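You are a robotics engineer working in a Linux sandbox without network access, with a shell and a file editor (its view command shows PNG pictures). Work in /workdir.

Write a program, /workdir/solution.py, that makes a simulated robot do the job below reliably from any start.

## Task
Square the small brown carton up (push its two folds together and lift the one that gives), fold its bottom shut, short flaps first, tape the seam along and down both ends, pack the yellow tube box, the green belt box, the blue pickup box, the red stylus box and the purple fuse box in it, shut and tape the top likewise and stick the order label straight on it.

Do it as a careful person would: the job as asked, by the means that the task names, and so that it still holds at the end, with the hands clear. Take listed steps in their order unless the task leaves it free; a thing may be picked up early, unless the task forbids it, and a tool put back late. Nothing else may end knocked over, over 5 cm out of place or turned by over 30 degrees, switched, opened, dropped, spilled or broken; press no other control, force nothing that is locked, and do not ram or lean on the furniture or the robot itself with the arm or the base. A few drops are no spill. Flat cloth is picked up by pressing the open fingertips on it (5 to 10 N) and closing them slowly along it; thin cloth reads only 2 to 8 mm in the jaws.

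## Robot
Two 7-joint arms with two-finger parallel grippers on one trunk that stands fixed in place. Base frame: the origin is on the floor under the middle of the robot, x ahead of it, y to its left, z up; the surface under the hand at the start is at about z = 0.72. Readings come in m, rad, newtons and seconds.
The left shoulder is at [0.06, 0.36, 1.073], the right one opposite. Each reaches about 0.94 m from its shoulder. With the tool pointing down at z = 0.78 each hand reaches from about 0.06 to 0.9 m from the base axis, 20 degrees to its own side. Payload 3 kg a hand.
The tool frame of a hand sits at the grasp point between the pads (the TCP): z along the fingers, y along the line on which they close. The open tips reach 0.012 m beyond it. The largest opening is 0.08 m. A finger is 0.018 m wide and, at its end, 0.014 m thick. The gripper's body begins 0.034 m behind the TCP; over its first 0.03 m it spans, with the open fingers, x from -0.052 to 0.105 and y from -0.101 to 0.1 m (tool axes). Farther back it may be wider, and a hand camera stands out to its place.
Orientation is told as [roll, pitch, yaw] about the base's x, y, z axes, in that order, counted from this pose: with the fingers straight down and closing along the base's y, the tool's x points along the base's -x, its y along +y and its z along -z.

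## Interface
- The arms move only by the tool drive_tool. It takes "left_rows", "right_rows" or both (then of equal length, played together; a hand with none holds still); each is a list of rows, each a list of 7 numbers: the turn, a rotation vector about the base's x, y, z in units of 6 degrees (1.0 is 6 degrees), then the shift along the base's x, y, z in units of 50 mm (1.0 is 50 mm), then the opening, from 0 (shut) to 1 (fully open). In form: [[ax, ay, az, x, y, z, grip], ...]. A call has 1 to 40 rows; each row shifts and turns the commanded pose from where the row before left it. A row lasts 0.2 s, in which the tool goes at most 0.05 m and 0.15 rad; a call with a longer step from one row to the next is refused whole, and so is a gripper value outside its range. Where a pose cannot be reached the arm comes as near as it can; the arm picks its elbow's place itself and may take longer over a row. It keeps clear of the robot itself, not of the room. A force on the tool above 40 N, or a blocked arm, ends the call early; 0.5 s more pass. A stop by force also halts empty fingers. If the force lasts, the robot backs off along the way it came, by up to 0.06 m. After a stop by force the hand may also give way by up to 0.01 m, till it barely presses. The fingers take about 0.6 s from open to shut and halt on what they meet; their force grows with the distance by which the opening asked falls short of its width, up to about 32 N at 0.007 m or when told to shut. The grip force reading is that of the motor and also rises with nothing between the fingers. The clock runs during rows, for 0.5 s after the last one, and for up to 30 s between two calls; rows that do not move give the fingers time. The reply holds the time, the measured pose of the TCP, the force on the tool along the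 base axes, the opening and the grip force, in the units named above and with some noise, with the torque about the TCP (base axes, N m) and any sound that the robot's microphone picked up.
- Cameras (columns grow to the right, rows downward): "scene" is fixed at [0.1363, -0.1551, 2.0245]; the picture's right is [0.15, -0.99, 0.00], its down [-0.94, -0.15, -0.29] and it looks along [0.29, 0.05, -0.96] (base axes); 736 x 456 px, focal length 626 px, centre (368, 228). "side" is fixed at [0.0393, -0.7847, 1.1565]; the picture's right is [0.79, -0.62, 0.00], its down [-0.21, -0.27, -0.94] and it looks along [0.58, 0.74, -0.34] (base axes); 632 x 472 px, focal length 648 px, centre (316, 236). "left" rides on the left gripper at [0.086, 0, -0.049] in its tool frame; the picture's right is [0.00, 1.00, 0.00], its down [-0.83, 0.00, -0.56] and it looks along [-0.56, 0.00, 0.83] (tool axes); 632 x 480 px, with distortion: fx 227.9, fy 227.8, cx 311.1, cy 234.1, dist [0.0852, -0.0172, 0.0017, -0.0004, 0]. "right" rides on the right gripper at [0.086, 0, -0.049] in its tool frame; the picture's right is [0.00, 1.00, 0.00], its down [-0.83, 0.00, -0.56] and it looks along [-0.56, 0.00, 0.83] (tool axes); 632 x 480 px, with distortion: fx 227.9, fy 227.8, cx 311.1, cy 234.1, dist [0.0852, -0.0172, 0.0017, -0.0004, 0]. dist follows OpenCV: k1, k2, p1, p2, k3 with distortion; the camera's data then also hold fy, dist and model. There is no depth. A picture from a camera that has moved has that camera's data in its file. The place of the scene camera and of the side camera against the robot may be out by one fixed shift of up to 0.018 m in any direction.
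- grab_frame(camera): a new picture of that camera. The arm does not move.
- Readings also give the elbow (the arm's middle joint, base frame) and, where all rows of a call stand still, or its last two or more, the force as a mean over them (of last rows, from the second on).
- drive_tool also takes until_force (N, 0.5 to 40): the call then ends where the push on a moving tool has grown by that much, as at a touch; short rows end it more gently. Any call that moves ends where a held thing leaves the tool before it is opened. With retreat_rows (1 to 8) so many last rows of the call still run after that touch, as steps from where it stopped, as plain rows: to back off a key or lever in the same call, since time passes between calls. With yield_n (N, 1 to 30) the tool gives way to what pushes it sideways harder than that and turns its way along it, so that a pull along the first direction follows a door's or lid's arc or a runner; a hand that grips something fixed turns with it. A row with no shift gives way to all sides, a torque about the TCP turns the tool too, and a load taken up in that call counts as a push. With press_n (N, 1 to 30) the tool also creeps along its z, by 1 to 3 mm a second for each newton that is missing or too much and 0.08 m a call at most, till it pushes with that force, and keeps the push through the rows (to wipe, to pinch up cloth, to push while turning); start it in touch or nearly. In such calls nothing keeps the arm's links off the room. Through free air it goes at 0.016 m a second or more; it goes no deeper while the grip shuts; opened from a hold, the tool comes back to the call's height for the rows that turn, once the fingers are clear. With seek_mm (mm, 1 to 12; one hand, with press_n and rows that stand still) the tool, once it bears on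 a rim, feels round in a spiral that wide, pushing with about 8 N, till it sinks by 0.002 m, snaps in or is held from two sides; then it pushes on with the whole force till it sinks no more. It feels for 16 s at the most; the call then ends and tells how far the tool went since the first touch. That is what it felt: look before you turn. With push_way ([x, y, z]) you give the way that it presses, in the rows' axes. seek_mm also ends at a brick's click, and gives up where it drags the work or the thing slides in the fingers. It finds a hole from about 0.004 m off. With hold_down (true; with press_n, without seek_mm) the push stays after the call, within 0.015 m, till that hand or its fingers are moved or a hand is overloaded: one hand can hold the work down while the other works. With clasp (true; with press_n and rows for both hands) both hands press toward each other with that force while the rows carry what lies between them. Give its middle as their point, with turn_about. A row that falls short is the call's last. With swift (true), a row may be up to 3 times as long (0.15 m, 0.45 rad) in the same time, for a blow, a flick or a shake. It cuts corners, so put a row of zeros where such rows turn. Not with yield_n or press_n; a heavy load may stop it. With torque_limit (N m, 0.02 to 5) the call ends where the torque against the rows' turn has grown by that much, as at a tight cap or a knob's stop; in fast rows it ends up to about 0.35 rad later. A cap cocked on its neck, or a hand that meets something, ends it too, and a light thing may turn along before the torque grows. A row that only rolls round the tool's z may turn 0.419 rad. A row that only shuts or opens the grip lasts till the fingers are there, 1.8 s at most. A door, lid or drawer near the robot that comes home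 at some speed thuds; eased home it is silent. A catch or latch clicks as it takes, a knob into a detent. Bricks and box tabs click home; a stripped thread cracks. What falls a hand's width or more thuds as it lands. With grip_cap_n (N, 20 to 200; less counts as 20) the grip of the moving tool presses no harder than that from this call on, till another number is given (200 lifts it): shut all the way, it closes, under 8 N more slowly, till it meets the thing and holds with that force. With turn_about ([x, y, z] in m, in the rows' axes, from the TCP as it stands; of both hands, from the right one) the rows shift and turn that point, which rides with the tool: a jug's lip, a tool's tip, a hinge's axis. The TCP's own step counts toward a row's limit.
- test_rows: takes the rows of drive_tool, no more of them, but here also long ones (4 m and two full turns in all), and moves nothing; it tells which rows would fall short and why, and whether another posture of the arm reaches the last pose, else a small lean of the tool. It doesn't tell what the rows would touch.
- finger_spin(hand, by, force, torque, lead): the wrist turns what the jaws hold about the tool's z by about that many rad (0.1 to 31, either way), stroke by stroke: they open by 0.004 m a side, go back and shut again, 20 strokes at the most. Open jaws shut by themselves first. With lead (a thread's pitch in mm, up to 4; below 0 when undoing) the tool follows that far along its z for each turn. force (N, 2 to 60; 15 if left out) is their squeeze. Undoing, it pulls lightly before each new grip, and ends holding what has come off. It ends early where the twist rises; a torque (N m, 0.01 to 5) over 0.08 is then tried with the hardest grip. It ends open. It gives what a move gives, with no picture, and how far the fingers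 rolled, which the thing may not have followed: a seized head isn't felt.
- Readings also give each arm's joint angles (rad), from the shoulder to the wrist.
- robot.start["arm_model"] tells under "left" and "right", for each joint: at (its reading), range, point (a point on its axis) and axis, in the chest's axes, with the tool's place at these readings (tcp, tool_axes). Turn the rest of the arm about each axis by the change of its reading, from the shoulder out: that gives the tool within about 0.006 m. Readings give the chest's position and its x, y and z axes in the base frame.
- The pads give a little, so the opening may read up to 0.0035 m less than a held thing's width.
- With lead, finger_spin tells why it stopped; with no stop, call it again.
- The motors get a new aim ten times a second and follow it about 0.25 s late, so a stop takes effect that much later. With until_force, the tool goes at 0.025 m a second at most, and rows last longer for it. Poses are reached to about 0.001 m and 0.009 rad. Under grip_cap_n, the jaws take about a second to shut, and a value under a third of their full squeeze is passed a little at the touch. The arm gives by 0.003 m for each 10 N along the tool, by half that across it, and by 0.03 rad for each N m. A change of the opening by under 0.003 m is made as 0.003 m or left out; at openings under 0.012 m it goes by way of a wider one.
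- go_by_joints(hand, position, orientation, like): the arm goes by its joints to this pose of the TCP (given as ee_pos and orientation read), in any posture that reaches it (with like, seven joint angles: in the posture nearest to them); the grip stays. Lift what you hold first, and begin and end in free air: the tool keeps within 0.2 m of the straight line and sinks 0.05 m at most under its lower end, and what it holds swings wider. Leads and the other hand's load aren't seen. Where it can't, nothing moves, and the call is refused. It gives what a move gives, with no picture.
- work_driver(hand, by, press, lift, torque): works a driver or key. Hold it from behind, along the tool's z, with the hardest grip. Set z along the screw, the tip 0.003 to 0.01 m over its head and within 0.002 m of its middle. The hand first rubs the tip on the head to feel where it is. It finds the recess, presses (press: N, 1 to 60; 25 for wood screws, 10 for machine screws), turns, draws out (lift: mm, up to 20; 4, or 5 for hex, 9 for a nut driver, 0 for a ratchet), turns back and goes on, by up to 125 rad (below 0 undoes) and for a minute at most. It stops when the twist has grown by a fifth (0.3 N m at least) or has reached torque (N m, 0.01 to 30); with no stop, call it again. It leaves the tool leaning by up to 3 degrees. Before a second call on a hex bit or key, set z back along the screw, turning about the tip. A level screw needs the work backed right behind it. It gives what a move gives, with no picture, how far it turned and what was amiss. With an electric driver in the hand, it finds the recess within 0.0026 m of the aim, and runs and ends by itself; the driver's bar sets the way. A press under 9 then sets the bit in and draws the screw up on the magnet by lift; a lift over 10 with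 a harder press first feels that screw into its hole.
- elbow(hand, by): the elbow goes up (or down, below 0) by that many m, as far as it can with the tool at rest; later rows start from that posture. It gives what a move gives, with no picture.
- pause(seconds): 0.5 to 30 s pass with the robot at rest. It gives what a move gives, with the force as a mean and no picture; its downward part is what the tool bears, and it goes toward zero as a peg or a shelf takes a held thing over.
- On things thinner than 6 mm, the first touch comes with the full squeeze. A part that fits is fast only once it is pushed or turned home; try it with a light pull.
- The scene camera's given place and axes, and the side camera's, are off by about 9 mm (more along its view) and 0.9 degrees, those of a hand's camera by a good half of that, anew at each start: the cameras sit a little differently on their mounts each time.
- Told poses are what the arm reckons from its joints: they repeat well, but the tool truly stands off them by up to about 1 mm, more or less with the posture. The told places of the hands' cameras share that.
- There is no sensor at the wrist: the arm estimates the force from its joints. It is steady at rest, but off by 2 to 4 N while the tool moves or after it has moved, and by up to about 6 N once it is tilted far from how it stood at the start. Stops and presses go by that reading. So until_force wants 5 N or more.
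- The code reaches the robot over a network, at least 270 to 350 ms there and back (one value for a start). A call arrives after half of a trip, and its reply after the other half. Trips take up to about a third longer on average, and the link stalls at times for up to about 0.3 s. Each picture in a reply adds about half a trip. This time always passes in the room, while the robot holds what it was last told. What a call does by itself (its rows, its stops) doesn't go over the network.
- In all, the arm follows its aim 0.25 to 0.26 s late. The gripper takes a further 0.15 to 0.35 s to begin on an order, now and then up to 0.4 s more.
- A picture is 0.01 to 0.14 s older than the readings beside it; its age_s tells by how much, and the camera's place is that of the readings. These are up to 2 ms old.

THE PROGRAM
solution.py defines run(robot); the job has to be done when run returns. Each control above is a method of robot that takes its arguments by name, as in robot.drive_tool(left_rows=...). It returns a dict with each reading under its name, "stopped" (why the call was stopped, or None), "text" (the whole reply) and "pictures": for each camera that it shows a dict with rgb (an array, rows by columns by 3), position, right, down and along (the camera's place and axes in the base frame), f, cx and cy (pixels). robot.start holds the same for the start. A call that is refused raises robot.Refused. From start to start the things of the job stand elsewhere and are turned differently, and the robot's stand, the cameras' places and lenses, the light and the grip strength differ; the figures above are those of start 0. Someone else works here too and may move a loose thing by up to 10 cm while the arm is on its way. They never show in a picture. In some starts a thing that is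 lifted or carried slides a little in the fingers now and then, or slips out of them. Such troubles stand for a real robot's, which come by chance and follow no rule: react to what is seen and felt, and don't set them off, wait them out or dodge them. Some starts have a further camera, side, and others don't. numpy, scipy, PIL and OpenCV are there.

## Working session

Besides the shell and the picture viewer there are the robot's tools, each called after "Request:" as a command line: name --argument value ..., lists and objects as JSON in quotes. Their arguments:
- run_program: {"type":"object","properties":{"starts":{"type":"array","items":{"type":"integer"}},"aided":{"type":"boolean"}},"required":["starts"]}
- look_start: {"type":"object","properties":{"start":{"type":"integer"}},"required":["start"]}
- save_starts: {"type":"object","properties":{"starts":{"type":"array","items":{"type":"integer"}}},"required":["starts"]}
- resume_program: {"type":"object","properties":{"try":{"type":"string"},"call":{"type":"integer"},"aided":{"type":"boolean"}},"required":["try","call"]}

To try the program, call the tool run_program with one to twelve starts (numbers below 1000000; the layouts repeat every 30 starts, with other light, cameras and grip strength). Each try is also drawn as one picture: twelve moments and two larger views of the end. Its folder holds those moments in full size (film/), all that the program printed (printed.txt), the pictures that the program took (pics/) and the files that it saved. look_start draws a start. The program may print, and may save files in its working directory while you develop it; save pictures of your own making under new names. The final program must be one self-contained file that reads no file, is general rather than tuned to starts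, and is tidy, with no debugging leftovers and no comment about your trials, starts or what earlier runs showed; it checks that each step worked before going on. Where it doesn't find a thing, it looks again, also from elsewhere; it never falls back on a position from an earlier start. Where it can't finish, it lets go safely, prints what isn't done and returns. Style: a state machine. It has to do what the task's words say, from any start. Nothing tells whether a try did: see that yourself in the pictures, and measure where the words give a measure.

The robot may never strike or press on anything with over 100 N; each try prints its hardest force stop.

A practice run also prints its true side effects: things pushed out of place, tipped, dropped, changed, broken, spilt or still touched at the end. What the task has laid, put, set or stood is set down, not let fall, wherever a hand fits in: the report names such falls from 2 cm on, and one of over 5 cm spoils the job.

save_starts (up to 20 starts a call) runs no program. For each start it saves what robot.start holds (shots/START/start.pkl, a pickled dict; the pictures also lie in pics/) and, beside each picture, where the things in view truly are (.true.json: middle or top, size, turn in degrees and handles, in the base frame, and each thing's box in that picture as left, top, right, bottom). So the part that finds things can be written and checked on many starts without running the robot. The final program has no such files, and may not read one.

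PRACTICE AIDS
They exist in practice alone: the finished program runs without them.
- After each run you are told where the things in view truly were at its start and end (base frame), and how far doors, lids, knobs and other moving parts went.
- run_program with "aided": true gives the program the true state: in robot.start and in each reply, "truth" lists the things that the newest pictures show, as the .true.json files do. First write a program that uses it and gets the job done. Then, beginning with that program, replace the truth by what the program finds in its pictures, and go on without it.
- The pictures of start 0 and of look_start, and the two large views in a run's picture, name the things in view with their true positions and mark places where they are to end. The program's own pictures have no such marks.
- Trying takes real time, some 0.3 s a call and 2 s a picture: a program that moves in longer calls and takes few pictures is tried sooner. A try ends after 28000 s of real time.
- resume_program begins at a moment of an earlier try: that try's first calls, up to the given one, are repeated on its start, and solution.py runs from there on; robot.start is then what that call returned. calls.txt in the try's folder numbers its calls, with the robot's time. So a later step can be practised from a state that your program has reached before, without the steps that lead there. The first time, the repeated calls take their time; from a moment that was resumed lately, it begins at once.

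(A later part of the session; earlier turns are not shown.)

```bash
cd /workdir; sed -n 286,442p src/60_job.py
```

```text
        arms.move([(hold + Z * 0.04 + left * 0.005).but(speed=FAST),
                   (hold + Z * 0.1 + left * 0.05).but(speed=FAST)], [None, None] + shutting)
        if upright:     # the left flap lies too far out for the pin to get behind it
            arms.move(sweeping_path(carton, 1, 60, lambda angle: -0.03)
                      + [long_flap_push(carton, 1, 30, -0.03, gap=0.02, speed=FAST)])
            arms.travel(Pose(carton.point(0.14, 0.04, 0.14), downward(azimuth(carton.yaw + 45), 5)),
                        elbow_swing=math.pi)
        arms.move(pinning)
        lifted = (shutting[-1] + Z * 0.03 - left * 0.01).but(speed=SLOW)
        arms.move(right=[lifted, (lifted + Z * 0.09 - left * 0.12).but(speed=FAST)])
        self.carton = replace(carton, flaps=ALL_SHUT)
        return "inspect_flaps"

    def pin(self):
        """Hold the long flaps down again, a finger on each, after they were let go."""
        carton = self.carton
        self.arms.move(right=[lookout(carton, -1, 0.3)])
        self.arms.move([straddling(carton, 30, 0.07), straddling(carton, 30, 0.012, speed=SLOW)]
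                       + [straddling(carton, angle, speed=0.03) for angle in (30, 44, 55, 65, 75, 85)]
                       + [straddling(carton, 90, -0.007, speed=GENTLE)])
        self.carton = replace(carton, flaps=ALL_SHUT)
        return "inspect_flaps"

    def inspect_flaps(self):
        """See from two places that the left hand holds both long flaps shut."""
        views = []
        for distance in (0.2, 0.3):
            self.arms.move(right=[lookout(self.carton, -1, distance)])
            self.arms.settle("right")
            views += self.eyes.look("right")
        self.see_carton(views)
        if min(self.carton.flaps[2:]) < FOLDED:
            raise Trouble("the long flaps are not shut")
        self.done.add(FOLD_TOP if self.carton.posture == "upright" else FOLD_BOTTOM)
        return "tape"

    def spread(self):
        carton = self.carton
        self.arms.move(spreading_path(carton, 1), spreading_path(carton, -1))
        self.carton = replace(carton, flaps=carton.flaps[:2] + (-85, -85))
        return "assess"

    def raise_flaps(self):
        """Sweep the spread flaps up again, to get at a box that has come to lie under one."""
        carton, (s, c) = self.carton, sincos(self.carton.flaps[0])
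        for side in (1, -1):
            worker, holder = HANDS[::side]
            hold = Pose(carton.point(-0.03 * side, SHORT_HINGE - 0.055 * s, 0.055 * c - SHORT_DROP),
                        downward(azimuth(carton.yaw - carton.skew) * -side), 0.04)
            self.pinch([hold + Z * 0.1, hold.but(speed=0.08)], holder)
            path = sweeping_path(carton, side, 28, lambda angle: 0.04)
            self.arms.move(**{worker: path + [path[-1].but(wait=3.0), path[-1].back(0.15)]})
            self.arms.move(**{holder: [hold.but(wait=0.2), hold + Z * 0.06, lookout(carton, -side)]})
        self.carton = replace(carton, flaps=carton.flaps[:2] + (0, 0))
        return "assess"

    # Tape

    def search_gun(self):
        """Look for the gun, from one place after another."""
        for x, y, z in ((-0.03, -0.3, 0.22), (-0.1, -0.22, 0.27), (0.02, -0.22, 0.27),
                        (-0.1, -0.4, 0.27)):
            self.arms.travel(right=Pose(self.board.point(x, y, z), downward(-X), OPEN))
            gun = self.eyes.find_gun(self.eyes.look("right"), self.board)
            if gun:
                self.gun_home = self.gun_home or gun
                return gun
        raise Trouble("the tape gun is not in sight")

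    def drag_gun(self, gun):
        """Slide the gun back to its place with the fingertips on its hub."""
        start, end = (tip(place.point(*HUB), place.R @ downward(-X), 0.04)
                      for place in (gun, self.gun_home))
        self.arms.move(right=[self.arms.aim["right"] + Z * 0.03, start + Z * 0.07, start + Z * 0.01,
                              (start - Z * 0.004).but(speed=GENTLE),
                              (end - Z * 0.004).but(speed=0.04), end + Z * 0.1])

    def take_gun(self):
        """Grip the handle with a finger against the roll, which braces the gun in the hand."""
        arms = self.arms
        self.done.discard(STOW_GUN)
        for _ in range(3):
            gun = self.search_gun()
            behind = gun_grasp(gun) + gun.R[:, 0] * 0.008
            arms.move(right=[behind + Z * 0.1, behind + Z * 0.057])
            if not arms.move(right=[behind.but(speed=GENTLE)], until_force=8):
                break
            self.drag_gun(gun)
        else:
            raise Trouble("there is no room for the fingers at the gun's handle")
        grasp = gun_grasp(gun) - gun.R[:, 0] * 0.001
        arms.move(right=[grasp.but(speed=GENTLE), grasp.but(opening=SHUT, wait=0.4)])
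        if abs(arms.width("right") - 0.022) > 0.004:
            raise Trouble("the gun's handle is not between the fingers")
        self.gun_slide = np.zeros(3)
        lifting = gun_lifting(gun)
        arms.move(right=lifting + [lifting[-1].at_height(1.0) + X * 0.02, self.gun_beside()])

    def gun_beside(self):
        pose = gun_pose(self.carton, 0, 0, 0.05, 90, FAST) - self.carton.left * 0.22
        return pose.at_height(max(1.0, pose.p[2]))

    def return_gun(self):
        """Lay the gun back in its place, if the right hand has it."""
        arms = self.arms
        if self.gun_slide is None or not arms.holds("right"):
            return
        home = replace(self.gun_home, p=self.gun_home.point(self.gun_slide[0], 0, 0.001))
        now, beside = arms.aim["right"], self.gun_beside()
        steep, *lowering = gun_lifting(home)[::-1]
        down = gun_grasp(home)
        path = [steep.at_height(1.0).but(speed=FAST) + X * 0.02]
        if (now.p - beside.p) @ self.carton.left > 0.05:
            path = [now.at_height(beside.p[2] + 0.03).but(speed=SLOW), beside] + path
        laying = [steep + Z * 0.012, steep.but(speed=GENTLE), *lowering,
                  down.but(opening=SHUT, speed=GENTLE, wait=0.2), down, down + Z * 0.2]
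        with suppress(OutOfReach):
            arms.move(right=path)
        if not arms.reaches("right", laying):
            arms.unwind("right", path[-1])
        arms.move(right=laying)
        self.gun_slide = None
        arms.travel(right=Pose(home.p + vec(-0.04, 0.04, 0.28), downward(-X)))

    def stow_gun(self):
        """Make sure that the gun lies in its place."""
        gun, home = self.search_gun(), self.gun_home
        off = np.linalg.norm(gun.p - home.p)
        if off < 0.02 and np.linalg.norm(rotvec(gun.R @ home.R.T)) < 0.2:
            self.done.add(STOW_GUN)
        else:
            self.take_gun()
            self.return_gun()
        return self.next_step()

    def tape(self):
        """Run the gun up the far end, along the seam and down the near end, and cut the tape.

        On the near end the roller's push pries the jaws apart, so the grip sets how hard it can
        be: hard enough to lay tape, but not to shove the carton. A weak grip gets better leverage
        from a flatter handle, and a strong one is eased.
        """
        arms, carton = self.arms, self.carton

        def at(*place, **how):
            return gun_pose(carton, self.gun_slide, *place, **how)

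        for leeway in (0.003, 0.003, 0.01, 0.01):
            self.take_gun()
            arms.lift_elbow("right", 1.25)      # keeps the wrist off the leaflet
            arms.move(right=[at(-0.135, 0.04, 97, speed=FAST, wait=0.2)])
            slide = self.eyes.find_gun_slide()
            if slide is not None and slide[0] < leeway and abs(slide[2]) < 2 * leeway:
                self.gun_slide = slide
                arms.hold_down(15)
                arms.move(right=[at(-0.127, -0.03, 97, speed=0.12), at(-0.12, -0.064, 97, speed=SLOW),
                                 at(0.008 - END_WALL, -0.064, 97, speed=0.03),
```

```bash
cd /workdir; cat src/00_head.py src/10_arms.py src/20_things.py
```

```text
"""Erect, pack, tape and label a small carton with two arms.

The job is a state machine. After each action both hand cameras look at the carton, a model of it
is fitted to the pictures, and what is seen decides the next state. Lengths are in metres, angles
in degrees, and places in the robot's base frame unless told otherwise.
"""
import functools
import itertools
import math
from collections import Counter
from contextlib import suppress
from dataclasses import dataclass, replace
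from operator import itemgetter

import cv2
import numpy as np
from scipy.spatial.transform import Rotation

HANDS = ("left", "right")
X, Y, Z = np.eye(3)
TABLE_TOP, BOARD_TOP = 0.72, 0.73
FIRST = itemgetter(0)


# ------------------------------------------------------------------------------------ geometry

def vec(*values):
    return np.array(values, float)


def unit(v):
    return v / np.linalg.norm(v)


def sincos(angle):
    return math.sin(math.radians(angle)), math.cos(math.radians(angle))


def azimuth(angle):
    """The level unit vector at this angle from the base's x axis."""
    s, c = sincos(angle)
    return vec(c, s, 0)


def bearing(v):
    """The angle of a vector about the vertical."""
    return math.degrees(math.atan2(v[1], v[0]))


def wrap(angle, period=360):
    return (angle + period / 2) % period - period / 2


def turn(rotvec):
    """The matrix of a rotation vector in radians."""
    return cv2.Rodrigues(np.asarray(rotvec, float))[0]


def rot(axis, angle):
    return turn(unit(axis) * math.radians(angle))


def rotvec(R):
    return Rotation.from_matrix(R).as_rotvec()


def frame(z, x):
    """Right-handed axes with this z, and with x as near as can be to the one given."""
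    z = unit(z)
    x = unit(x - z * (x @ z))
    return np.column_stack([x, np.cross(z, x), z])


def ramp(value, low, high):
    return np.clip((value - low) / (high - low), 0, 1)


CORNERS = np.array(list(itertools.product((-1, 1), repeat=3)), float)


@functools.lru_cache(maxsize=None)
def cuboid_edges(size):
    """Spots along the edges of a cuboid, each with its tangent and the normals of its two faces."""
    spots = []
    for k, s, t in itertools.product(range(3), (-1, 1), (-1, 1)):
        along, first, second = np.roll(np.eye(3), -k, axis=0) * vec(1, s, t)[:, None]
        count = min(40, int(size[k] / 0.005))
        spots += [((first + second + along * share) * size / 2, along, first, second)
                  for share in np.linspace(-1, 1, count + 2)[1:-1]]
    return np.array(spots)


@dataclass
class Block:
    """A cuboid, or just a frame: middle, axes (as columns) and edge lengths."""
    p: np.ndarray
    R: np.ndarray
    size: np.ndarray = None

    def point(self, x, y, z):
        return self.p + self.R @ vec(x, y, z)

    def part(self, middle, size):
        return Block(self.point(*middle), self.R, vec(*size))

    def corners(self):
        return self.p + (CORNERS * self.size / 2) @ self.R.T

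    def edges(self):
        spots = cuboid_edges(tuple(self.size)) @ self.R.T
        spots[:, 0] += self.p
        return spots

    def distance(self, points):
        """Distance of each point from the surface, negative inside."""
        d = np.abs((points - self.p) @ self.R) - self.size / 2
        return np.linalg.norm(np.maximum(d, 0), axis=-1) + np.minimum(d.max(axis=-1), 0)

    def entry(self, eye, points):
        """Where rays from an eye enter the block: 1 at their points, infinite if they miss it."""
        start, way = (eye - self.p) @ self.R, (points - eye) @ self.R + 1e-12
        near, far = (-self.size / 2 - start) / way, (self.size / 2 - start) / way
        enter, leave = np.minimum(near, far).max(axis=-1), np.maximum(near, far).min(axis=-1)
        return np.where((0 < enter) & (enter < leave), enter, np.inf)


class Disc(Block):
    """A flat round face in its frame's x-y plane, as wide as its block."""

    def edges(self):
        spokes = [azimuth(angle) for angle in range(0, 360, 6)]
        spots = np.array([(out * self.size[0] / 2, np.cross(Z, out), Z + out / 99, out / 99 - Z)
                          for out in spokes]) @ self.R.T
        spots[:, 0] += self.p
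        return spots

    def entry(self, eye, points):
        return np.full(len(points), np.inf)


# ---------------------------------------------------------------------------------------- arms

OPEN, SHUT = 0.08, 0.0
FAST, SLOW, GENTLE = 0.24, 0.1, 0.02    # tool speeds in m/s
LIGHT_GRIP, TAPING_GRIP, FULL_GRIP = 20, 30, 200    # limits of the squeeze in newtons
FINGER_TIP = 0.012                      # beyond the grasp point
FINGER_EDGE = 0.009                     # half a finger's width
ROW_TIME, ROW_TURN, ROWS_PER_CALL = 0.2, 0.145, 40
PLAIN_POSTURE = [0.0, 0.0, 0.0, 2.2, 0.0, 0.9, 0.0]
ELBOW_AHEAD = [1.2, 0.6, 0.2, 2.1, -1.6, 1.3, 0.8]      # for the left hand pointing forward


class Trouble(Exception):
    """A step did not go as it should."""


class OutOfReach(Trouble):
    """An arm could not follow its path."""


@dataclass
class Pose:
    """An aim for one hand, the speed to it, and the time to stay there."""
    p: np.ndarray
    R: np.ndarray
    opening: float = None
    speed: float = FAST
    wait: float = 0.0

    def __add__(self, shift):
        return replace(self, p=self.p + shift)

    def __sub__(self, shift):
        return replace(self, p=self.p - shift)

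    def but(self, **changes):
        return replace(self, **changes)

    def back(self, distance):
        """The pose drawn back along the fingers."""
        return self - self.R[:, 2] * distance

    def at_height(self, z):
        return self + Z * (z - self.p[2])


def tip(point, R, opening=None, x=0.0, y=0.0, **how):
    """The pose that puts the spot (x, y) of the fingertips' plane on a point."""
    return Pose(point - R @ vec(x, y, FINGER_TIP), R, opening, **how)


def downward(camera_side, lean=0):
    """Axes of a hand that points down and leans toward the side on which its camera is."""
    s, c = sincos(lean)
    return frame(-Z * c - camera_side * s, camera_side)


def heading(hand, R):
    """The turn of a hand about the vertical, counted the way its wrist can go."""
    middle = -60 if hand == "left" else 60
    return middle + wrap(bearing(-R[:, 0]) - middle)


class Arms:
    """Drives the hands through lists of poses and keeps the latest readings."""

    def __init__(self, robot):
        self.robot = robot
        self.reading = dict(robot.start)
        self.aim = {}
        self.heard = ""         # the sounds during the last move
        for hand in HANDS:
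            self.aim[hand] = self.pose(hand).but(opening=self.width(hand))

    def pose(self, hand):
        R = Rotation.from_euler("xyz", self.reading[hand + "_orientation"]).as_matrix()
        return Pose(vec(*self.reading[hand + "_ee_pos"]), R @ downward(-X))

    def width(self, hand):
        return self.reading[hand + "_gripper_width"]

    def holds(self, hand):
        """Whether a hand that was told to shut has something between its fingers."""
        return self.aim[hand].opening == SHUT and self.width(hand) > 0.0015

    def settle(self, *hands):
        """Count the next rows from the measured pose; only for hands that touch nothing."""
        for hand in hands:
            self.aim[hand] = self.pose(hand).but(opening=self.aim[hand].opening)

    def move(self, left=None, right=None, **options):
        """Play the paths side by side; None in a path keeps that hand where it is.

        Returns True if a touch asked for by until_force ended the move.
        """
        paths = {hand: path for hand, path in zip(HANDS, (left, right)) if path}
        rows, goal = self._rows(paths)
        self.heard = ""
        for first in range(0, len(rows[next(iter(paths))]), ROWS_PER_CALL):
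            last = first + ROWS_PER_CALL
            part = {hand + "_rows": rows[hand][first:last] for hand in paths}
            reply = self._call(self.robot.drive_tool, **part, **options)
            missed = "out of reach" in reply["text"] and any(
                np.linalg.norm(self.aim[hand].p + np.sum(rows[hand][:last], axis=0)[3:6] * 0.05
                               - self.pose(hand).p) > 0.008 for hand in paths)
            if reply["stopped"] or missed:
                for hand in paths:
                    squeezing = self.reading[hand + "_grasp_force"] > 5
                    self.aim[hand].opening = SHUT if squeezing else self.width(hand)
                self.settle(*paths)
                if "until_force" in options and "as was asked" in str(reply["stopped"]):
                    return True
                raise Trouble(reply["stopped"]) if reply["stopped"] else OutOfReach(
                    "a pose was out of reach")
        self.aim.update(goal)
        return False

    def travel(self, left=None, right=None, elbow_swing=0.35):
        """Take empty hands through free air, and leave their arms in a plain posture."""
        poses = {hand: pose for hand, pose in zip(HANDS, (left, right)) if pose}
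        with suppress(OutOfReach):
            self.move(**{hand: [pose] for hand, pose in poses.items()})
        for hand, pose in poses.items():
            joints = self.reading[hand + "_joint angles"]
            wound = abs(joints[2]) > elbow_swing or abs(joints[4]) > 1.5 or joints[5] < 0.1
            if wound or np.linalg.norm(self.pose(hand).p - pose.p) > 0.01:
                try:
                    self.unwind(hand, pose)
                except OutOfReach:      # too cramped here: do it in the open space at the side
                    aside = vec(0.5, 0.4 if hand == "left" else -0.4, 1.1)
                    with suppress(OutOfReach):
                        self.move(**{hand: [Pose(aside, self.aim[hand].R)]})
                    self.unwind(hand, Pose(aside, downward(-X)))
                    self.move(**{hand: [pose]})
        self.settle(*poses)

    def hold_down(self, force):
        """Let the left hand press down on what it touches, till it is moved again."""
        self.move([self.aim["left"].but(wait=0.8)], press_n=force, push_way=[0, 0, -1], hold_down=True)

    def reaches(self, hand, path):
        """Whether the hand can follow a path from where it is."""
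        rows = self._rows({hand: path})[0][hand][:ROWS_PER_CALL]
        try:
            return "every row is in reach" in self.robot.test_rows(**{hand + "_rows": rows})["text"]
        except self.robot.Refused:
            return False

    def unwind(self, hand, pose, like=PLAIN_POSTURE):
        """Go through free air to a pose, with the joints as near as can be to given angles."""
        angles = Rotation.from_matrix(pose.R @ downward(-X).T).as_euler("xyz")
        reply = self._call(self.robot.go_by_joints, hand=hand, position=pose.p.tolist(),
                           orientation=angles.tolist(), like=like)
        self.settle(hand)
        if reply["stopped"]:
            raise Trouble(reply["stopped"])

    def lift_elbow(self, hand, height):
        """Swing an elbow up to a height, as far as it goes, while the hand stays where it is."""
        by = height - self.reading[hand + "_elbow"][2]
        if by > 0.03:
            with suppress(OutOfReach):
                self._call(self.robot.elbow, hand=hand, by=by)

    def _call(self, control, **arguments):
        try:
            reply = control(**arguments)
        except self.robot.Refused as refusal:
            raise OutOfReach(f"a move was refused: {refusal}") from refusal
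        self.reading.update(reply)
        self.heard += "".join(line for line in reply["text"].splitlines() if line.startswith("heard"))
        return reply

    def _rows(self, paths):
        """The rows for some paths, and the aims at which they end."""
        now = {hand: self.aim[hand] for hand in paths}
        rows = {hand: [] for hand in paths}
        for goals in itertools.zip_longest(*paths.values()):
            legs = {hand: Leg(hand, now[hand], goal or now[hand].but(wait=0))
                    for hand, goal in zip(paths, goals)}
            count = max(leg.count for leg in legs.values())
            still = round(max(leg.goal.wait for leg in legs.values()) / ROW_TIME)
            for hand, leg in legs.items():
                rows[hand] += leg.rows(count, still)
                now[hand] = leg.goal.but(speed=FAST, wait=0)
        return rows, now


class Leg:
    """The straight way of one hand from a pose to the next."""

    def __init__(self, hand, start, goal):
        self.start = start
        self.goal = goal if goal.opening is not None else goal.but(opening=start.opening)
        self.shift = goal.p - start.p
        self.swing = np.zeros(3)
        if max(start.R[2, 2], goal.R[2, 2]) < -0.7:
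            swing = heading(hand, goal.R) - heading(hand, start.R)
            if abs(swing) > 120:        # the shortest turn may be one that the wrist cannot make
                self.swing = Z * math.radians(swing)
        self.rest = rotvec(turn(-self.swing) @ goal.R @ start.R.T)
        angle = np.linalg.norm(self.swing + self.rest)
        self.count = max(1, math.ceil(np.linalg.norm(self.shift) / (goal.speed * ROW_TIME) - 1e-6),
                         math.ceil(angle / ROW_TURN))

    def rows(self, count, still):
        grip = float(np.clip(self.goal.opening / OPEN, 0, 1))
        turned = [turn(self.swing * f) @ turn(self.rest * f) for f in np.linspace(0, 1, count + 1)]
        shift = (self.shift / count / 0.05).tolist()
        rows = [(np.degrees(rotvec(b @ a.T)) / 6).round(9).tolist() + shift + [grip]
                for a, b in zip(turned, turned[1:])]
        return rows + [[0.0] * 6 + [grip]] * still


# -------------------------------------------------------------------------------------- things

LENGTH, WIDTH, HEIGHT = 0.2, 0.135, 0.086   # of the carton, between its creases
CARD, FLAP = 0.0035, 0.068
LONG_HINGE, SHORT_HINGE = 0.069, 0.102      # the flaps' hinges, from the carton's middle
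SHORT_DROP = 0.004                          # the short flaps hinge lower than the long ones
FOLDED = 70                                 # a flap that is seen beyond this angle is shut
ALL_SHUT = (90, 90, 90, 90)

# How the carton's own axes (across the seam, along it, toward the end in work) lie at yaw 0.
POSTURES = {"lying": rot(Y, -90), "inverted": np.eye(3), "on end": rot(X, -90),
            "upright": np.eye(3)}


@dataclass
class Carton:
    """The carton as last seen. Flat, it is a lying carton with a skew of nearly 90 degrees.

    The flaps are those of the end in work, in the order near, far, left, right: 0 is straight
    up, 90 shut and -90 spread outward.
    """
    posture: str
    x: float
    y: float
    yaw: float
    skew: float = 0.0
    flaps: tuple = (0.0, 0.0, 0.0, 0.0)

    @property
    def R(self):
        return rot(Z, self.yaw) @ POSTURES[self.posture]

    @property
    def middle(self):
        above_board = {"lying": CARD + WIDTH / 2 * sincos(self.skew)[1],
                       "inverted": FLAP + HEIGHT / 2 + 0.0005,
                       "on end": LENGTH / 2 + CARD + 0.0005,
                       "upright": HEIGHT / 2 + 0.002}[self.posture]
        return vec(self.x, self.y, BOARD_TOP + above_board)

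    @property
    def left(self):
        return azimuth(self.yaw + (90 if self.posture == "lying" else 0))

    @property
    def near(self):
        return np.cross(Z, self.left)

    @property
    def rim(self):
        """Height of the long flaps' hinges while the carton stands."""
        return self.middle[2] + HEIGHT / 2

    def point(self, left=0.0, near=0.0, up=0.0):
        """A point counted from the middle of the rim."""
        return vec(self.x, self.y, self.rim + up) + self.left * left + self.near * near

    def panels(self):
        """Walls and flaps, as blocks."""
        s, c = sincos(self.skew)
        slant, middle, R = vec(c, -s, 0), self.middle, self.R
        below = 0.0 if self.posture in ("lying", "inverted") else 90.0
        blocks = []
        for k, angle in enumerate(self.flaps):
            side = 1 - 2 * (k % 2)
            if k < 2:
                crease, outward = Y * LENGTH / 2, np.cross(Z, slant)
                span, half_height = WIDTH, HEIGHT / 2 - SHORT_DROP
            else:
                crease, outward, span, half_height = slant * WIDTH / 2, X, LENGTH, HEIGHT / 2
            outward = outward * side
            wall, along = crease * side + outward * CARD / 2, np.cross(Z, outward)
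            blocks.append(Block(middle + R @ wall, R @ frame(Z, along),
                                vec(span + CARD, CARD, 2 * half_height)))
            for end, bend in ((1, angle), (-1, below)):
                s, c = sincos(bend)
                way = Z * end * c - outward * s
                centre = wall + Z * end * half_height + way * FLAP / 2
                blocks.append(Block(middle + R @ centre, R @ frame(way, along),
                                    vec(span - CARD, CARD, FLAP)))
        return blocks


@dataclass
class Item:
    """A box to pack and its place in the carton."""
    colour: tuple       # its hue, how far off that may be, and the least saturation
    size: tuple         # along the seam, across it and upward when packed
    near: float         # its middle, along the seam
    left: float         # and across it
    base: float = 0.0   # height of the box that it lies on

    def lies_flat(self, box):
        return abs(box.size[2] - self.size[2]) < 0.002


RED = (7, 16, 0.45)
ITEMS = {
    "yellow tube box": Item((83, 11, 0.6), (0.085, 0.034, 0.034), -0.050, 0.008),
    "green belt box": Item((141, 16, 0.44), (0.075, 0.045, 0.022), -0.050, 0.008, base=0.034),
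    "blue pickup box": Item((232, 30, 0.22), (0.048, 0.048, 0.034), 0.057, 0.004),
    "red stylus box": Item(RED, (0.030, 0.036, 0.026), 0.012, -0.012),
    "purple fuse box": Item((302, 24, 0.22), (0.055, 0.030, 0.022), 0.057, 0.004, base=0.034),
}
GUN_HEIGHT = 0.044      # of the tape gun's own frame, just above its handle, where it lies
HUB = vec(-0.065, -0.026, 0.01)             # in that frame
ROLL_CORE = vec(0.0637, -0.027, -0.0145)    # in the tool's axes while the right hand holds the gun
ROLLER = vec(0.17, 0.0345, 0.01)            # the middle of its axle, likewise
LABEL_SIZE = vec(0.09, 0.06, 0.0004)
BOARD_SIZE = vec(0.33, 0.78, BOARD_TOP - TABLE_TOP)


def gun_parts(gun):
    """The red hub and handle of the tape gun, given its frame."""
    return [Disc(gun.point(*HUB), gun.R, vec(0.0714, 0.0714, 0)),
            gun.part((0.063, 0.0005, -0.014), (0.122, 0.021, 0.024))]


def furniture(board):
    """The fixed things that a hand has to keep off, given the frame of the board's top."""
    return [Block(board.point(0, 0, -0.005), board.R, BOARD_SIZE),
            Block(board.point(0.2, 0, -0.03), board.R, vec(0.84, 1.3, 0.04)),            # table
            Block(board.point(0.101, -0.208, 0.0375), board.R, vec(0.118, 0.12, 0.075)),  # feeder
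            Block(board.point(0.275, 0, 0.121), board.R @ rot(Y, 35), vec(0.012, 0.42, 0.32))]
```

```bash
cd /workdir; cat src/50_paths.py; cat dev/h_log.py dev/h_opt.py dev/resume.py
```

```text
# --------------------------------------------------------------------------------------- paths

def lookout(carton, side, distance=0.15):
    """The pose from which the hand on one side (1 left, -1 right) sees the whole carton."""
    point = carton.point(side * distance)
    point[2] = max(0.98, 2 * carton.middle[2] - BOARD_TOP + (0.135 if carton.posture == "inverted"
                                                             else 0.2))
    return Pose(point, downward(carton.left * side, 20 + (distance - 0.15) * 60), OPEN)


def carried(pose, start, end, R=np.eye(3), **how):
    """The pose of a hand that has taken a point of what it holds elsewhere and turned it by R."""
    return Pose(end + R @ (pose.p - start), R @ pose.R, **how)


def squaring_paths(carton):
    """Both hands push the folds together, the right one lifts its fold and bends it past square.

    Card springs back, so the fold is held well beyond the square for a while.
    """
    Q, begin = rot(Z, carton.yaw), max(2.0, 90 - carton.skew)
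    fold = vec(carton.x, carton.y, BOARD_TOP) - Q @ Y * (LENGTH + WIDTH * sincos(begin)[1]) / 2

    def squeeze(angle):
        return np.interp(angle, [5, 10, 20, 40, 70], [0.0105, 0.007, 0.004, 0.002, 0.001])

    def pusher(angle, push):
        lean, z = np.clip(angle - 16, 0, 42), np.interp(angle, [20, 50], [0.0025, 0.0035])
        s, c = sincos(lean)
        heel = min(2 * FINGER_EDGE, (0.0065 - z) / max(s, 1e-6)) * c
        y = LENGTH + WIDTH * sincos(angle)[1] + heel - push
        return tip(fold + Q @ vec(0, y, z), Q @ downward(-Y, -lean), SHUT, x=-FINGER_EDGE)

    def pad(y, z, roll):
        R = Q @ rot(X, roll) @ downward(-X)
        return tip(fold + Q @ vec(-0.015, y, CARD + z), R, OPEN, y=-OPEN / 2)

    def lifter(angle, push):
        y = push - np.interp(angle, [2, 70], [0, 0.002])
        return pad(y, WIDTH * sincos(angle)[0] - 0.0017, 12)

    def bender(angle, up):
        s, c = sincos(angle)
        return pad(WIDTH * (sincos(max(71.5, begin + 3))[1] - c), WIDTH * s + up, 3)

    left, right = ([pose + Z * 0.1, pose + Z * 0.012, pose.but(speed=0.02)]
                   for pose in (pusher(begin, -0.005), lifter(begin, -0.005)))
    for angle in [begin] + [a for a in (5, 8, 12, 16, 20, 25, 30, 40, 50, 60, 68) if a > begin]:
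        speed = GENTLE if angle == begin else 0.03
        left.append(pusher(angle, squeeze(angle)).but(speed=speed, wait=0.4 * (angle == begin)))
        right.append(lifter(angle, squeeze(angle)).but(speed=speed))
    last, first = left[-1].but(wait=0, speed=FAST), max(75, begin + 6)
    left += [last + Q @ vec(0, y, z) for y, z in ((0.011, 0), (0.02, 0.01), (0.035, 0.04),
                                                  (0.06, 0.09), (0.08, 0.16))]
    right += [bender(first, -0.005).but(speed=0.015, wait=0.4),
              bender(first + 4, -0.0055).but(speed=GENTLE), bender(92, -0.006).but(speed=0.06)]
    right += [bender(angle, up).but(speed=SLOW)
              for angle, up in ((102, -0.005), (112, -0.004), (124, -0.003))]
    right += [bender(133, -0.002).but(speed=GENTLE, wait=4.0)]
    right += [bender(angle, up).but(speed=SLOW) for angle, up in (
        (125, 0.002), (110, 0.004), (100, 0.008), (90, 0.02), (85, 0.05))]
    return left, right


def short_flap_path(carton, side, end, peak, hold):
    """Fingertips drag a short flap (end 1 near, -1 far) inward by its edge and on past level."""
    along = azimuth(carton.yaw - carton.skew) * side
    inward = -end * side * np.cross(Z, along)
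    hinge = carton.point(0, end * SHORT_HINGE, -SHORT_DROP) + along * 0.03
    begin = carton.flaps[(1 - end) // 2]

    def at(reach, up, **how):
        return tip(hinge + inward * reach + Z * up, downward(along, -12), SHUT, **how)

    def arc(angle, **how):
        s, c = sincos(angle)
        if angle > 90:
            return at(0.048 * s + 0.014, 0.048 * c + 0.002, **how)
        press = np.interp(angle, [40, 70], [0.003, 0])
        return at(FLAP * s - 0.006, FLAP * c + 0.002 - press, **how)

    path = [arc(begin) + Z * 0.04, arc(begin) + Z * 0.011, arc(begin, speed=GENTLE)]
    path += [arc(angle, speed=0.09) for angle in range(-15, 106, 15) if begin + 5 < angle < peak]
    return path + [arc(peak, speed=0.09, wait=hold), arc(100, speed=SLOW), arc(90, speed=SLOW),
                   at(0.058, 0.03, speed=0.15), at(0.058, 0.105)]


def long_flap_push(carton, side, angle, near, radius=0.056, gap=0.0, speed=SLOW):
    """The pose in which a hand leans on the outside of a long flap that stands at this angle."""
    outward, (s, c) = carton.left * side, sincos(angle)
    lean = np.interp(angle, [0, 45], [35, 42])
    way, normal, R = Z * c - outward * s, outward * c + Z * s, downward(outward, lean)
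    hinge = carton.point(side * LONG_HINGE, near)
    if angle < -lean:       # the flap's edge rests on the side of the fingers
        if side < 0:        # turned, so that the low camera keeps off the label feeder
            R = rot(Z, np.interp(angle, [-70, -36], [min(0, 82 - carton.yaw), 0])) @ R
        point = hinge + way * FLAP + normal * 0.002 + outward * gap + R[:, 2] * (FLAP - radius)
        leading = -0.014 * np.sign(round(R[:, 1] @ outward, 3))
        return tip(point, R, SHUT, x=-FINGER_EDGE, y=leading, speed=speed)
    edge = -FINGER_EDGE if angle < 90 - lean else FINGER_EDGE
    return tip(hinge + way * radius + normal * (0.002 + gap), R, 0.028, x=edge, speed=speed)


def sweeping_path(carton, side, end, near):
    """A hand comes in behind a long flap and sweeps it up to an angle; near(angle) tells where."""
    begin = max(-100, carton.flaps[2 + (1 - side) // 2] - 22)
    start = long_flap_push(carton, side, begin, near(begin), gap=0.012 if begin < -50 else 0.004)
    angles = [a for a in (-100, -85, -70, -55, -36, -20, 0, 20, 40) if begin <= a < end] + [end]
    return ([(start + carton.left * side * 0.03 + Z * 0.1).but(speed=FAST),
             (start + carton.left * side * 0.015 + Z * 0.04).but(speed=0.15), start.but(speed=0.08)]
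            + [long_flap_push(carton, side, angle, near(angle)) for angle in angles])


def long_flap_drag(carton, side, angle, down=0.0, speed=0.07):
    """Fingertips on the edge of a long flap: dragging it so does not topple an empty carton."""
    s, c = sincos(angle)
    inward = -carton.left * side
    down += np.interp(angle, [0, 20, 45, 70], [0.0055, 0.005, 0.003, 0])
    hinge = carton.point(side * LONG_HINGE, 0.075 if side > 0 else -0.045, -down)
    if side > 0:
        point = hinge + inward * 0.069 * s + Z * (0.069 * c + 0.002 * s)
        return tip(point, downward(carton.near, 10), SHUT, x=FINGER_EDGE, speed=speed)
    R = downward(-inward, np.interp(angle, [0, 45], [22, 42]))
    if angle < 48:
        return tip(hinge + 0.069 * (inward * s + Z * c), R, SHUT, x=-0.002, speed=speed)
    point = hinge + 0.058 * (inward * s + Z * c) + 0.002 * (Z * s - inward * c)
    return tip(point, R, SHUT, x=FINGER_EDGE, speed=speed)


def dragging_path(carton, side, end):
    """A hand comes down on the edge of a long flap and drags it inward to an angle."""
    begin = min(45, carton.flaps[2 + (1 - side) // 2])
    start = long_flap_drag(carton, side, begin, speed=GENTLE)
    return ([(start + carton.left * side * 0.03 + Z * 0.06).but(speed=FAST),
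             (start + Z * 0.03).but(speed=0.15), (start + Z * 0.014).but(speed=0.08),
             start.but(wait=0.2)]
            + [long_flap_drag(carton, side, angle) for angle in (8, 15, 30, 45, 60, 75, 90)
               if begin < angle <= end])


def seam_pin(carton, angle, up=0.0, **how):
    """The left hand with one finger on the left long flap; at 90 degrees it pins both flaps."""
    s, c = sincos(angle)
    opening = np.interp(angle, [0, 60], [OPEN, 0.048])
    point = carton.point(LONG_HINGE - 0.045 * s + 0.002 * c - opening / 2, 0.078,
                         0.045 * c + 0.002 * s + up)
    return tip(point, downward(carton.near, 10), opening, x=FINGER_EDGE, **how)


def straddling(carton, angle, up=0.0, **how):
    """The left hand with a finger on each long flap while both stand at this angle."""
    (s, c), radius = sincos(angle), np.interp(angle, [30, 44], [0.062, 0.045])
    return tip(carton.point(0, 0.078, radius * c + 0.002 * s + up), downward(carton.near, 10),
               2 * (LONG_HINGE - radius * s + 0.002 * c), x=FINGER_EDGE, **how)


def side_pin(carton, up, **how):
    """The left hand on the shut carton, clear of the gun's way and of the robot's trunk."""
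    R = downward(carton.left, np.interp(carton.x, [0.42, 0.45], [36, 45]))
    return tip(carton.point(0.052, 0, 0.002 + up), R, OPEN, x=FINGER_EDGE, **how)


def spreading_path(carton, side):
    """A hand reaches into the carton and bends a long flap far outward, so that it stays level."""
    outward = carton.left * side

    def at(angle, gap=0.0, up=0.0, **how):
        s, c = sincos(angle)
        lean = np.interp(angle, [10, 70], [25, 10])
        radius = np.interp(angle, [0, 45], [0.053, 0.045])
        point = (carton.point(side * LONG_HINGE, 0.02, up) + radius * (outward * s + Z * c)
                 + (0.002 + gap) * (Z * s - outward * c))
        edge = FINGER_EDGE if angle < 90 + lean else -FINGER_EDGE
        return tip(point, downward(outward, lean), SHUT, x=edge, **how)

    begin = min(0, -carton.flaps[2 + (1 - side) // 2])
    return ([at(0, -0.06, 0.1), at(begin, 0.016, 0.05), at(begin, 0.016, speed=SLOW)]
            + [at(angle, speed=0.09) for angle in (begin, 15, 30, 45, 60, 80, 99, 101, 120, 135)]
            + [at(147, speed=0.09, wait=4.0), at(120, speed=0.15), at(101, speed=0.15),
               at(99, 0.01, speed=0.15), at(99, 0.04, speed=0.15), at(99, 0.04, 0.1)])


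END_WALL = LENGTH / 2 + CARD + 0.012    # where the roller's axle is when it touches an end


def gun_grasp(gun, roll=5):
    """The open hand at the gun's handle; rolled, its body keeps off the feeder beside it."""
    return Pose(gun.point(0, 0, -0.005), gun.R @ rot(X, roll) @ downward(-X), 0.044)


def gun_lifting(gun):
    """The hand raises the gun's handle while the board bears its head, till it hangs steeply.

    Lifted level, the gun would swivel between the pads.
    """
    grasp, path = gun_grasp(gun, 0), []
    for angle in (4, 10, 18, 27, 35):
        s, c = sincos(angle)
        path.append(Pose(grasp.p + Z * (0.178 * s + 0.039 * (c - 1)), grasp.R @ rot(Y, -angle),
                         speed=SLOW))
    return path


def gun_pose(carton, slide, near, up, slope, speed=0.05, wait=0.0):
    """The right hand with the gun's roller at a place over the seam and its handle at a slope."""
    s, c = sincos(slope)
    R = frame(carton.left, -(carton.near * c + Z * s))
    R = rot(Z, -carton.skew * np.interp(up, [-0.01, 0.005], [1, 0])) @ R   # flat on the end walls
    return Pose(carton.point(0, near, up + 0.002) - R @ (ROLLER + slide), R, None, speed, wait)


# ---- dev: logging, state saving, resuming
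import pickle as _pk, base64 as _b64, time as _time
_LOG=open('log.txt','w'); _JOINTS=open('joints.txt','w'); _SAVED=[]; _GRABS=[]; _TRUTH={}
def log(*a): print(*a,file=_LOG,flush=True)
def _flat(o):
    if isinstance(o,(Block,Carton,Pose)): return (type(o).__name__,{k:_flat(v) for k,v in vars(o).items()})
    if isinstance(o,dict): return {k:_flat(v) for k,v in o.items()}
    return o
def _unflat(o):
    if isinstance(o,tuple) and len(o)==2 and o[0] in ('Block','Carton','Pose'): return globals()[o[0]](**{k:_unflat(v) for k,v in o[1].items()})
    if isinstance(o,dict): return {k:_unflat(v) for k,v in o.items()}
    return o
def _angles(T):
    o=[]
    for t in T:
        n=t['name']
        if n=='small brown carton': o.insert(0,f"C{t['centre']}y{t['yaw']:.0f}t{t['tilt']}")
        elif 'now' in t and 'carton' in n: o.append(''.join(w[0] for w in n.split()[3:])+f"{t['now']:.0f}")
    return ' '.join(sorted(o)).replace(', ',',')
class Spy:
    def __init__(s,robot): s._r=robot; s.start=robot.start; s.Refused=robot.Refused; s.t=robot.start.get('t',0); s.n=0; s.job=None; s.state=''; s.grip=0; s.see(robot.start)
    def see(s,r):
        for t in r.get('truth',[]): _TRUTH[t['name']]=dict(t,seen=s.n)
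    def __getattr__(s,name):
        f=getattr(s._r,name)
        def call(**k):
            s.n+=1
            try: r=f(**k)
            except s.Refused as e: log('  #%d'%s.n,name,'REFUSED',e); raise
            s.t=r.get('t',s.t); s.see(r); s.grip=max(s.grip,r.get('right_grasp_force',0))
            if name=='grab_frame':
                j=s.job; _GRABS.append(dict(n=s.n,cam=k['camera'],state=s.state,t=s.t,truth=dict(_TRUTH),carton=_flat(j.carton),aim=_flat(j.arms.aim),packed=[n for n in ITEMS if n not in j.boxes],done=set(j.done)))
                _pk.dump(_GRABS,open('grabs.pkl','wb'))
            elif name=='test_rows':
                if 'fall short' in r['text']: log('  #%d'%s.n,'test:',r['text'][:150].replace('\n',' '))
            else:
                extra=[l[:170] for l in r['text'].split('\n') if l.startswith('heard') or 'reach' in l]
                _JOINTS.write('%d %s %s %s %s %s\n'%(s.n,s.state,*[np.round(r[h+k],2).tolist() for k in ('_joint angles','_elbow') for h in HANDS])); _JOINTS.flush()
                hs=[h for h in HANDS if h+'_rows' in k or k.get('hand')==h]
                log('  #%d t%.0f'%(s.n,s.t),name[:5],*[f"{h[0]}{r[h+'_ee_pos']}F{np.round(r[h+'_wrist_force']).astype(int).tolist()}w{r[h+'_gripper_width']}".replace(', ',',') for h in hs],r['stopped'] or '',*extra,_angles(r.get('truth',[])))
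            return r
        return call
_KEEP=('board','carton','boxes','done','gun_home','gun_slide','strips','inspected')
def _traced(name):
    f=getattr(Job,name)
    def g(self):
        spy=self.arms.robot; spy.state=name
        _SAVED.append(dict(n=spy.n,t=spy.t,state=name,aim=_flat(self.arms.aim),eyes=_flat({k:v for k,v in vars(self.eyes).items() if k in('mounts','casts')}),truth=dict(_TRUTH),**{k:_pk.loads(_pk.dumps(_flat(getattr(self,k)))) for k in _KEEP}))
        _pk.dump(_SAVED,open('states.pkl','wb'))
        c=self.carton
        log('[%d] %s t=%.0f'%(len(_SAVED)-1,name,spy.t),c and '%s %.3f %.3f y%.1f s%.0f %s'%(c.posture,c.x,c.y,c.yaw,c.skew,np.round(c.flaps).astype(int)))
        if name==STOP_AT[0] and (STOP_AT[1] is None or c.posture==STOP_AT[1]): raise SystemExit
        try: return f(self)
        except Trouble as e:
            log('  TROUBLE',e); _TROUBLES.append(e)
            if len(_TROUBLES)>MAX_TROUBLES:
                for cam in ('scene','left','right'): spy.grab_frame(camera=cam)
                print('stop at',name,e); raise SystemExit
            raise
    setattr(Job,name,g)
for _n in 'survey assess clear square stand fold_short fold_long tape inspect_tape tip_over set_upright spread pack label inspect_label raise_flaps stow_gun pin inspect_flaps'.split():
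    if hasattr(Job,_n): _traced(_n)
_move0=Arms.move
def _move(self,left=None,right=None,**o):
    r=_move0(self,left,right,**o); j=self.robot.job; out=[]
    for h,p in zip(HANDS,(left,right)):
        if p:
            m,a=self.pose(h),self.aim[h]; out.append(h[0]+'e'+str(np.round((m.p-a.p)*1000,1).tolist())+str(np.round(np.degrees(rotvec(m.R@a.R.T)),1).tolist()))
    if j.gun_slide is not None and right:
        m=self.pose('right'); c=j.carton; d=m.p+m.R@(ROLLER+j.gun_slide)-c.point(); g=_TRUTH.get('red tape gun')
        out.append('roller l%.1f n%.1f u%.1f'%(d@c.left*1000,d@c.near*1000,d[2]*1000))
        F=vec(*self.reading['right_wrist_force']); out.append('Fn%.1f Fz%.1f Tz%.2f'%(F@c.near,F[2],vec(*self.reading['right_ft_torque'])@m.R[:,2])); G=self.reading['right_grasp_force']
        if g and g['seen']==self.robot.n: out.append('gun'+str(np.round((vec(*g['centre'])-m.p)@m.R*1000).astype(int).tolist()))
    log('  #%d ~'%self.robot.n,' '.join(out).replace(', ',','),'G%.0f'%self.reading['right_grasp_force'])
    return r
def _stepwise(self,left=None,right=None,**o):
    if self.robot.state not in STEPWISE or o: return _move(self,left,right,**o)
    for a,b in itertools.zip_longest(left or [],right or []):
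        if a or b: _move(self,a and [a],b and [b])
Arms.move=_stepwise; STEPWISE=()
STOP_AT=(None,None); MAX_TROUBLES=0; _TROUBLES=[]; RESUME=None
def run(robot):
    spy=Spy(robot); j=spy.job=Job(spy); first='survey'
    if RESUME:
        S=_pk.loads(_b64.b64decode(RESUME)); first=S['state']; spy.n=S['n']; j.arms.aim=_unflat(S['aim']); vars(j.eyes).update(_unflat(S['eyes']))
        for k,v in S['truth'].items(): _TRUTH.setdefault(k,v)
        for k in _KEEP: setattr(j,k,_unflat(S[k]))
        j.strips=Counter(j.strips)
        for n in S.get('packed',[]): j.boxes.pop(n,None)
    try: j.run(first)
    except SystemExit: pass
    log('END t=%.0f grip %s'%(spy.t,spy.grip))

STOP_AT=(None,None); MAX_TROUBLES=8
"""resume.py RUNDIR INDEX [state] -> dev/h_resume.py and the call number"""
import sys,pickle,base64,glob,re
d=glob.glob('/workdir/runs/'+sys.argv[1]+'*')[0]; S=pickle.load(open(d+'/states.pkl','rb'))[int(sys.argv[2])]
if len(sys.argv)>3: S['state']=sys.argv[3]
open('/workdir/dev/h_resume.py','w').write("\nRESUME=%r\n"%base64.b64encode(pickle.dumps(S)))
L=open(d+'/calls.txt').read().strip().split('\n')
last=int(re.findall(r'\d+',L[-1])[0]); total=max(int(x) for x in re.findall(r'#(\d+)',open(d+'/log.txt').read()))
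print(d,S['state'],'n',S['n'],'t',S['t']); print(*[l[:100] for l in L if re.search(r'\b%s'%re.escape('%.1f'%S['t'])[:-1],l)],sep='\n')
```

```bash
cd /workdir; tail -n 40 runs/090_start2017/log.txt | cut -c1-260; cat runs/090_start2017/printed.txt; tail -12 runs/090_start2017/joints.txt; ls runs/090_start2017 runs/090_start2017/film
```

```text
  #258 t676 drive r[0.4347,-0.2608,0.9706]F[1,2,0]w0.08  C[0.433,-0.063,0.775]y-143t90 btf90 bw93 ftf90 ltf90 rtf90 rw87
  #258 ~ re[0.3,-0.3,0.6][0.2,-0.2,0.0] G0
  #259 t681 go_by r[0.4347,-0.2605,0.9699]F[2,0,-1]w0.08  C[0.433,-0.063,0.775]y-143t90 btf90 bw93 ftf90 ltf90 rtf90 rw87
  see find_label [0.38] 0s None
  #261 t685 drive r[0.4842,-0.262,0.9311]F[1,0,-1]w0.08  C[0.433,-0.063,0.775]y-143t90 btf90 bw93 ftf90 ltf90 rtf90
  #261 ~ re[-0.2,-0.9,1.1][0.2,0.2,-0.0] G0
  see find_label [0.3] 0s None
  TROUBLE the label is not in sight
  #263 t687 drive l[0.3019,0.1084,1.0197]F[-1,0,1]w0.08  C[0.433,-0.063,0.775]y-143t90 btf90 bw93 ftf90 ltf90 rtf90
  #263 ~ le[0.1,-0.1,-0.1][0.1,0.1,0.0] G0
  #264 t689 drive r[0.4834,-0.2617,1.0595]F[1,0,-1]w0.08  C[0.433,-0.063,0.775]y-143t90 btf90 bw93 ftf90 ltf90 lw87 rtf90 rw87
  #264 ~ re[-0.8,0.3,-0.5][-0.0,-0.0,-0.1] G0
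[36] assess t=689 upright 0.390 -0.011 y126.0 s-4 [90 87 76 80]
  #265 t693 drive l[0.3018,0.1094,1.0197]F[2,-1,1]w0.08 r[0.4789,-0.1316,1.0197]F[0,-1,-2]w0.08  C[0.433,-0.063,0.775]y-143t90 btf90 bw93 ftf90 ltf90 lw87 rtf90 rw87
  #265 ~ le[-0.3,-1.0,-0.3][0.3,-0.2,-0.0] re[0.7,0.8,-0.3][0.2,-0.1,0.2] G0
  #266 t698 go_by r[0.4786,-0.1324,1.0202]F[1,1,-1]w0.08  C[0.433,-0.063,0.775]y-143t90 btf90 bw93 ftf90 ltf90 lw87 rtf90 rw87
  see find_carton [0.66] 1s ('upright', 'upright', [0.8, -0.8], [-1.2, -1.0], [90, 87, 76, 77], [90, 90, 90, 90])
[37] label t=698 upright 0.390 -0.011 y125.8 s-4 [90 87 76 77]
  #269 t702 drive r[0.434,-0.261,0.9695]F[0,1,-1]w0.08  C[0.433,-0.063,0.775]y-143t90 btf90 bw93 ftf90 ltf90 rtf90 rw87
  #269 ~ re[-0.4,-0.5,-0.5][0.0,0.0,-0.1] G0
  #270 t708 go_by r[0.4345,-0.2601,0.9706]F[1,0,-1]w0.08  C[0.433,-0.063,0.775]y-143t90 btf90 bw93 ftf90 ltf90 rtf90 rw87
  see find_label [0.38] 0s None
  #272 t711 drive r[0.4835,-0.2619,0.9291]F[0,0,-1]w0.08  C[0.433,-0.063,0.775]y-143t90 btf90 bw93 ftf90 ltf90 rtf90
  #272 ~ re[-0.9,-0.8,-0.9][-0.2,-0.0,0.1] G0
  see find_label [0.02] 0s None
  TROUBLE the label is not in sight
  #274 t713 drive l[0.302,0.1099,1.0196]F[1,1,0]w0.08  C[0.433,-0.063,0.775]y-143t90 btf90 bw93 ftf90 ltf90 rtf90
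  #274 ~ le[-0.1,0.2,0.1][0.0,0.0,0.0] G0
  #275 t715 drive r[0.4838,-0.2622,1.0605]F[1,0,-2]w0.08  C[0.433,-0.063,0.775]y-143t90 btf90 bw93 ftf90 ltf90 lw87 rtf90 rw87
  #275 ~ re[0.3,-0.3,0.5][0.0,-0.1,0.2] G0
[38] assess t=715 upright 0.390 -0.011 y125.8 s-4 [90 87 76 77]
  #276 t719 drive l[0.3022,0.1114,1.0202]F[1,1,-2]w0.08 r[0.4774,-0.1322,1.0208]F[1,0,-2]w0.08  C[0.433,-0.063,0.775]y-143t90 btf90 bw93 ftf90 ltf90 lw87 rtf90 rw87
  #276 ~ le[0.4,0.4,0.2][0.3,-0.2,0.1] re[0.1,0.1,0.8][-0.3,-0.1,-0.1] G0
  #277 t724 go_by r[0.4769,-0.1321,1.0203]F[1,1,-1]w0.08  C[0.433,-0.063,0.775]y-143t90 btf90 bw93 ftf90 ltf90 lw87 rtf90 rw87
  see find_carton [0.66] 1s ('upright', 'upright', [0.9, -0.9], [-0.8, -0.5], [90, 86, 76, 78], [90, 90, 90, 90])
  #280 t727 drive l[0.3023,0.1117,1.0201]F[0,2,1]w0.08  C[0.433,-0.063,0.775]y-143t90 btf90 bw93 ftf90 ltf90 lw87 rtf90 rw87
  #280 ~ le[0.1,0.2,0.0][0.0,0.0,0.0] G0
  #281 t728 drive r[0.4773,-0.1321,1.0203]F[1,1,-1]w0.08  C[0.433,-0.063,0.775]y-143t90 btf90 bw93 ftf90 ltf90 lw87 rtf90 rw87
  #281 ~ re[0.4,0.0,0.0][-0.1,0.1,-0.1] G0
END t=728 grip 25.6
In 'label': stopped in row 19 (left hand): the force on the tool passed its limit at 40 N (the readings are from after the stop); the commanded pose is now the measured one
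In 'label': the label is not in sight
In 'label': the label is not in sight
In 'label': the label is not in sight
Giving up: 'label' did not succeed.
Not done: stick the label on.
264 label [0.79, -0.75, 0.01, 3.0, 0.1, 0.55, -0.21] [0.47, -0.33, -0.23, 2.45, -0.08, 1.02, 0.3] [-0.05, 0.47, 1.36] [0.04, -0.39, 1.4]
265 assess [0.79, -0.75, 0.0, 3.0, 0.09, 0.56, -0.22] [0.97, -0.12, -0.57, 2.33, 0.33, 1.02, -1.99] [-0.05, 0.47, 1.36] [0.11, -0.36, 1.4]
266 assess [0.79, -0.75, 0.0, 3.0, 0.09, 0.56, -0.22] [-1.25, 0.78, 1.75, 2.32, -0.47, 1.07, -1.37] [-0.05, 0.47, 1.36] [0.2, -0.53, 1.31]
269 label [0.79, -0.75, 0.0, 3.0, 0.09, 0.56, -0.22] [-1.83, 0.65, 2.06, 2.67, -0.72, 0.96, -0.78] [-0.05, 0.47, 1.36] [0.09, -0.54, 1.35]
270 label [0.79, -0.75, 0.0, 3.0, 0.09, 0.56, -0.22] [0.7, -0.37, -0.46, 2.71, -0.23, 0.78, -1.14] [-0.05, 0.47, 1.36] [0.05, -0.42, 1.4]
272 label [0.79, -0.75, 0.0, 3.0, 0.09, 0.56, -0.22] [0.51, -0.1, -0.29, 2.6, -0.05, 0.64, 0.27] [-0.05, 0.47, 1.36] [0.11, -0.36, 1.4]
274 label [0.79, -0.75, 0.0, 3.0, 0.09, 0.56, -0.22] [0.51, -0.1, -0.29, 2.6, -0.05, 0.64, 0.26] [-0.05, 0.47, 1.36] [0.11, -0.36, 1.4]
275 label [0.79, -0.75, 0.0, 3.0, 0.09, 0.56, -0.22] [0.53, -0.34, -0.28, 2.45, -0.12, 1.02, 0.31] [-0.05, 0.47, 1.36] [0.05, -0.4, 1.4]
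276 assess [0.79, -0.76, -0.0, 3.0, 0.09, 0.56, -0.22] [1.11, -0.14, -0.7, 2.34, 0.29, 1.01, -1.94] [-0.05, 0.47, 1.36] [0.12, -0.37, 1.4]
277 assess [0.79, -0.76, -0.01, 3.0, 0.09, 0.57, -0.23] [-1.25, 0.78, 1.76, 2.32, -0.48, 1.07, -1.36] [-0.05, 0.47, 1.36] [0.2, -0.54, 1.31]
280 assess [0.79, -0.76, -0.01, 3.0, 0.09, 0.57, -0.23] [-1.25, 0.78, 1.76, 2.32, -0.48, 1.07, -1.36] [-0.05, 0.47, 1.36] [0.2, -0.54, 1.31]
281 assess [0.79, -0.76, -0.01, 3.0, 0.09, 0.57, -0.23] [-1.25, 0.78, 1.76, 2.32, -0.48, 1.07, -1.36] [-0.05, 0.47, 1.36] [0.2, -0.54, 1.31]
runs/090_start2017:
calls.txt
film
film.png
grabs.pkl
joints.txt
log.txt
pics
printed.txt
solution.py
states.pkl

runs/090_start2017/film:
00_0s.png
01_41s.png
02_72s.png
03_98s.png
04_130s.png
05_172s.png
06_230s.png
07_294s.png
08_370s.png
09_468s.png
10_588s.png
11_729s.png
```

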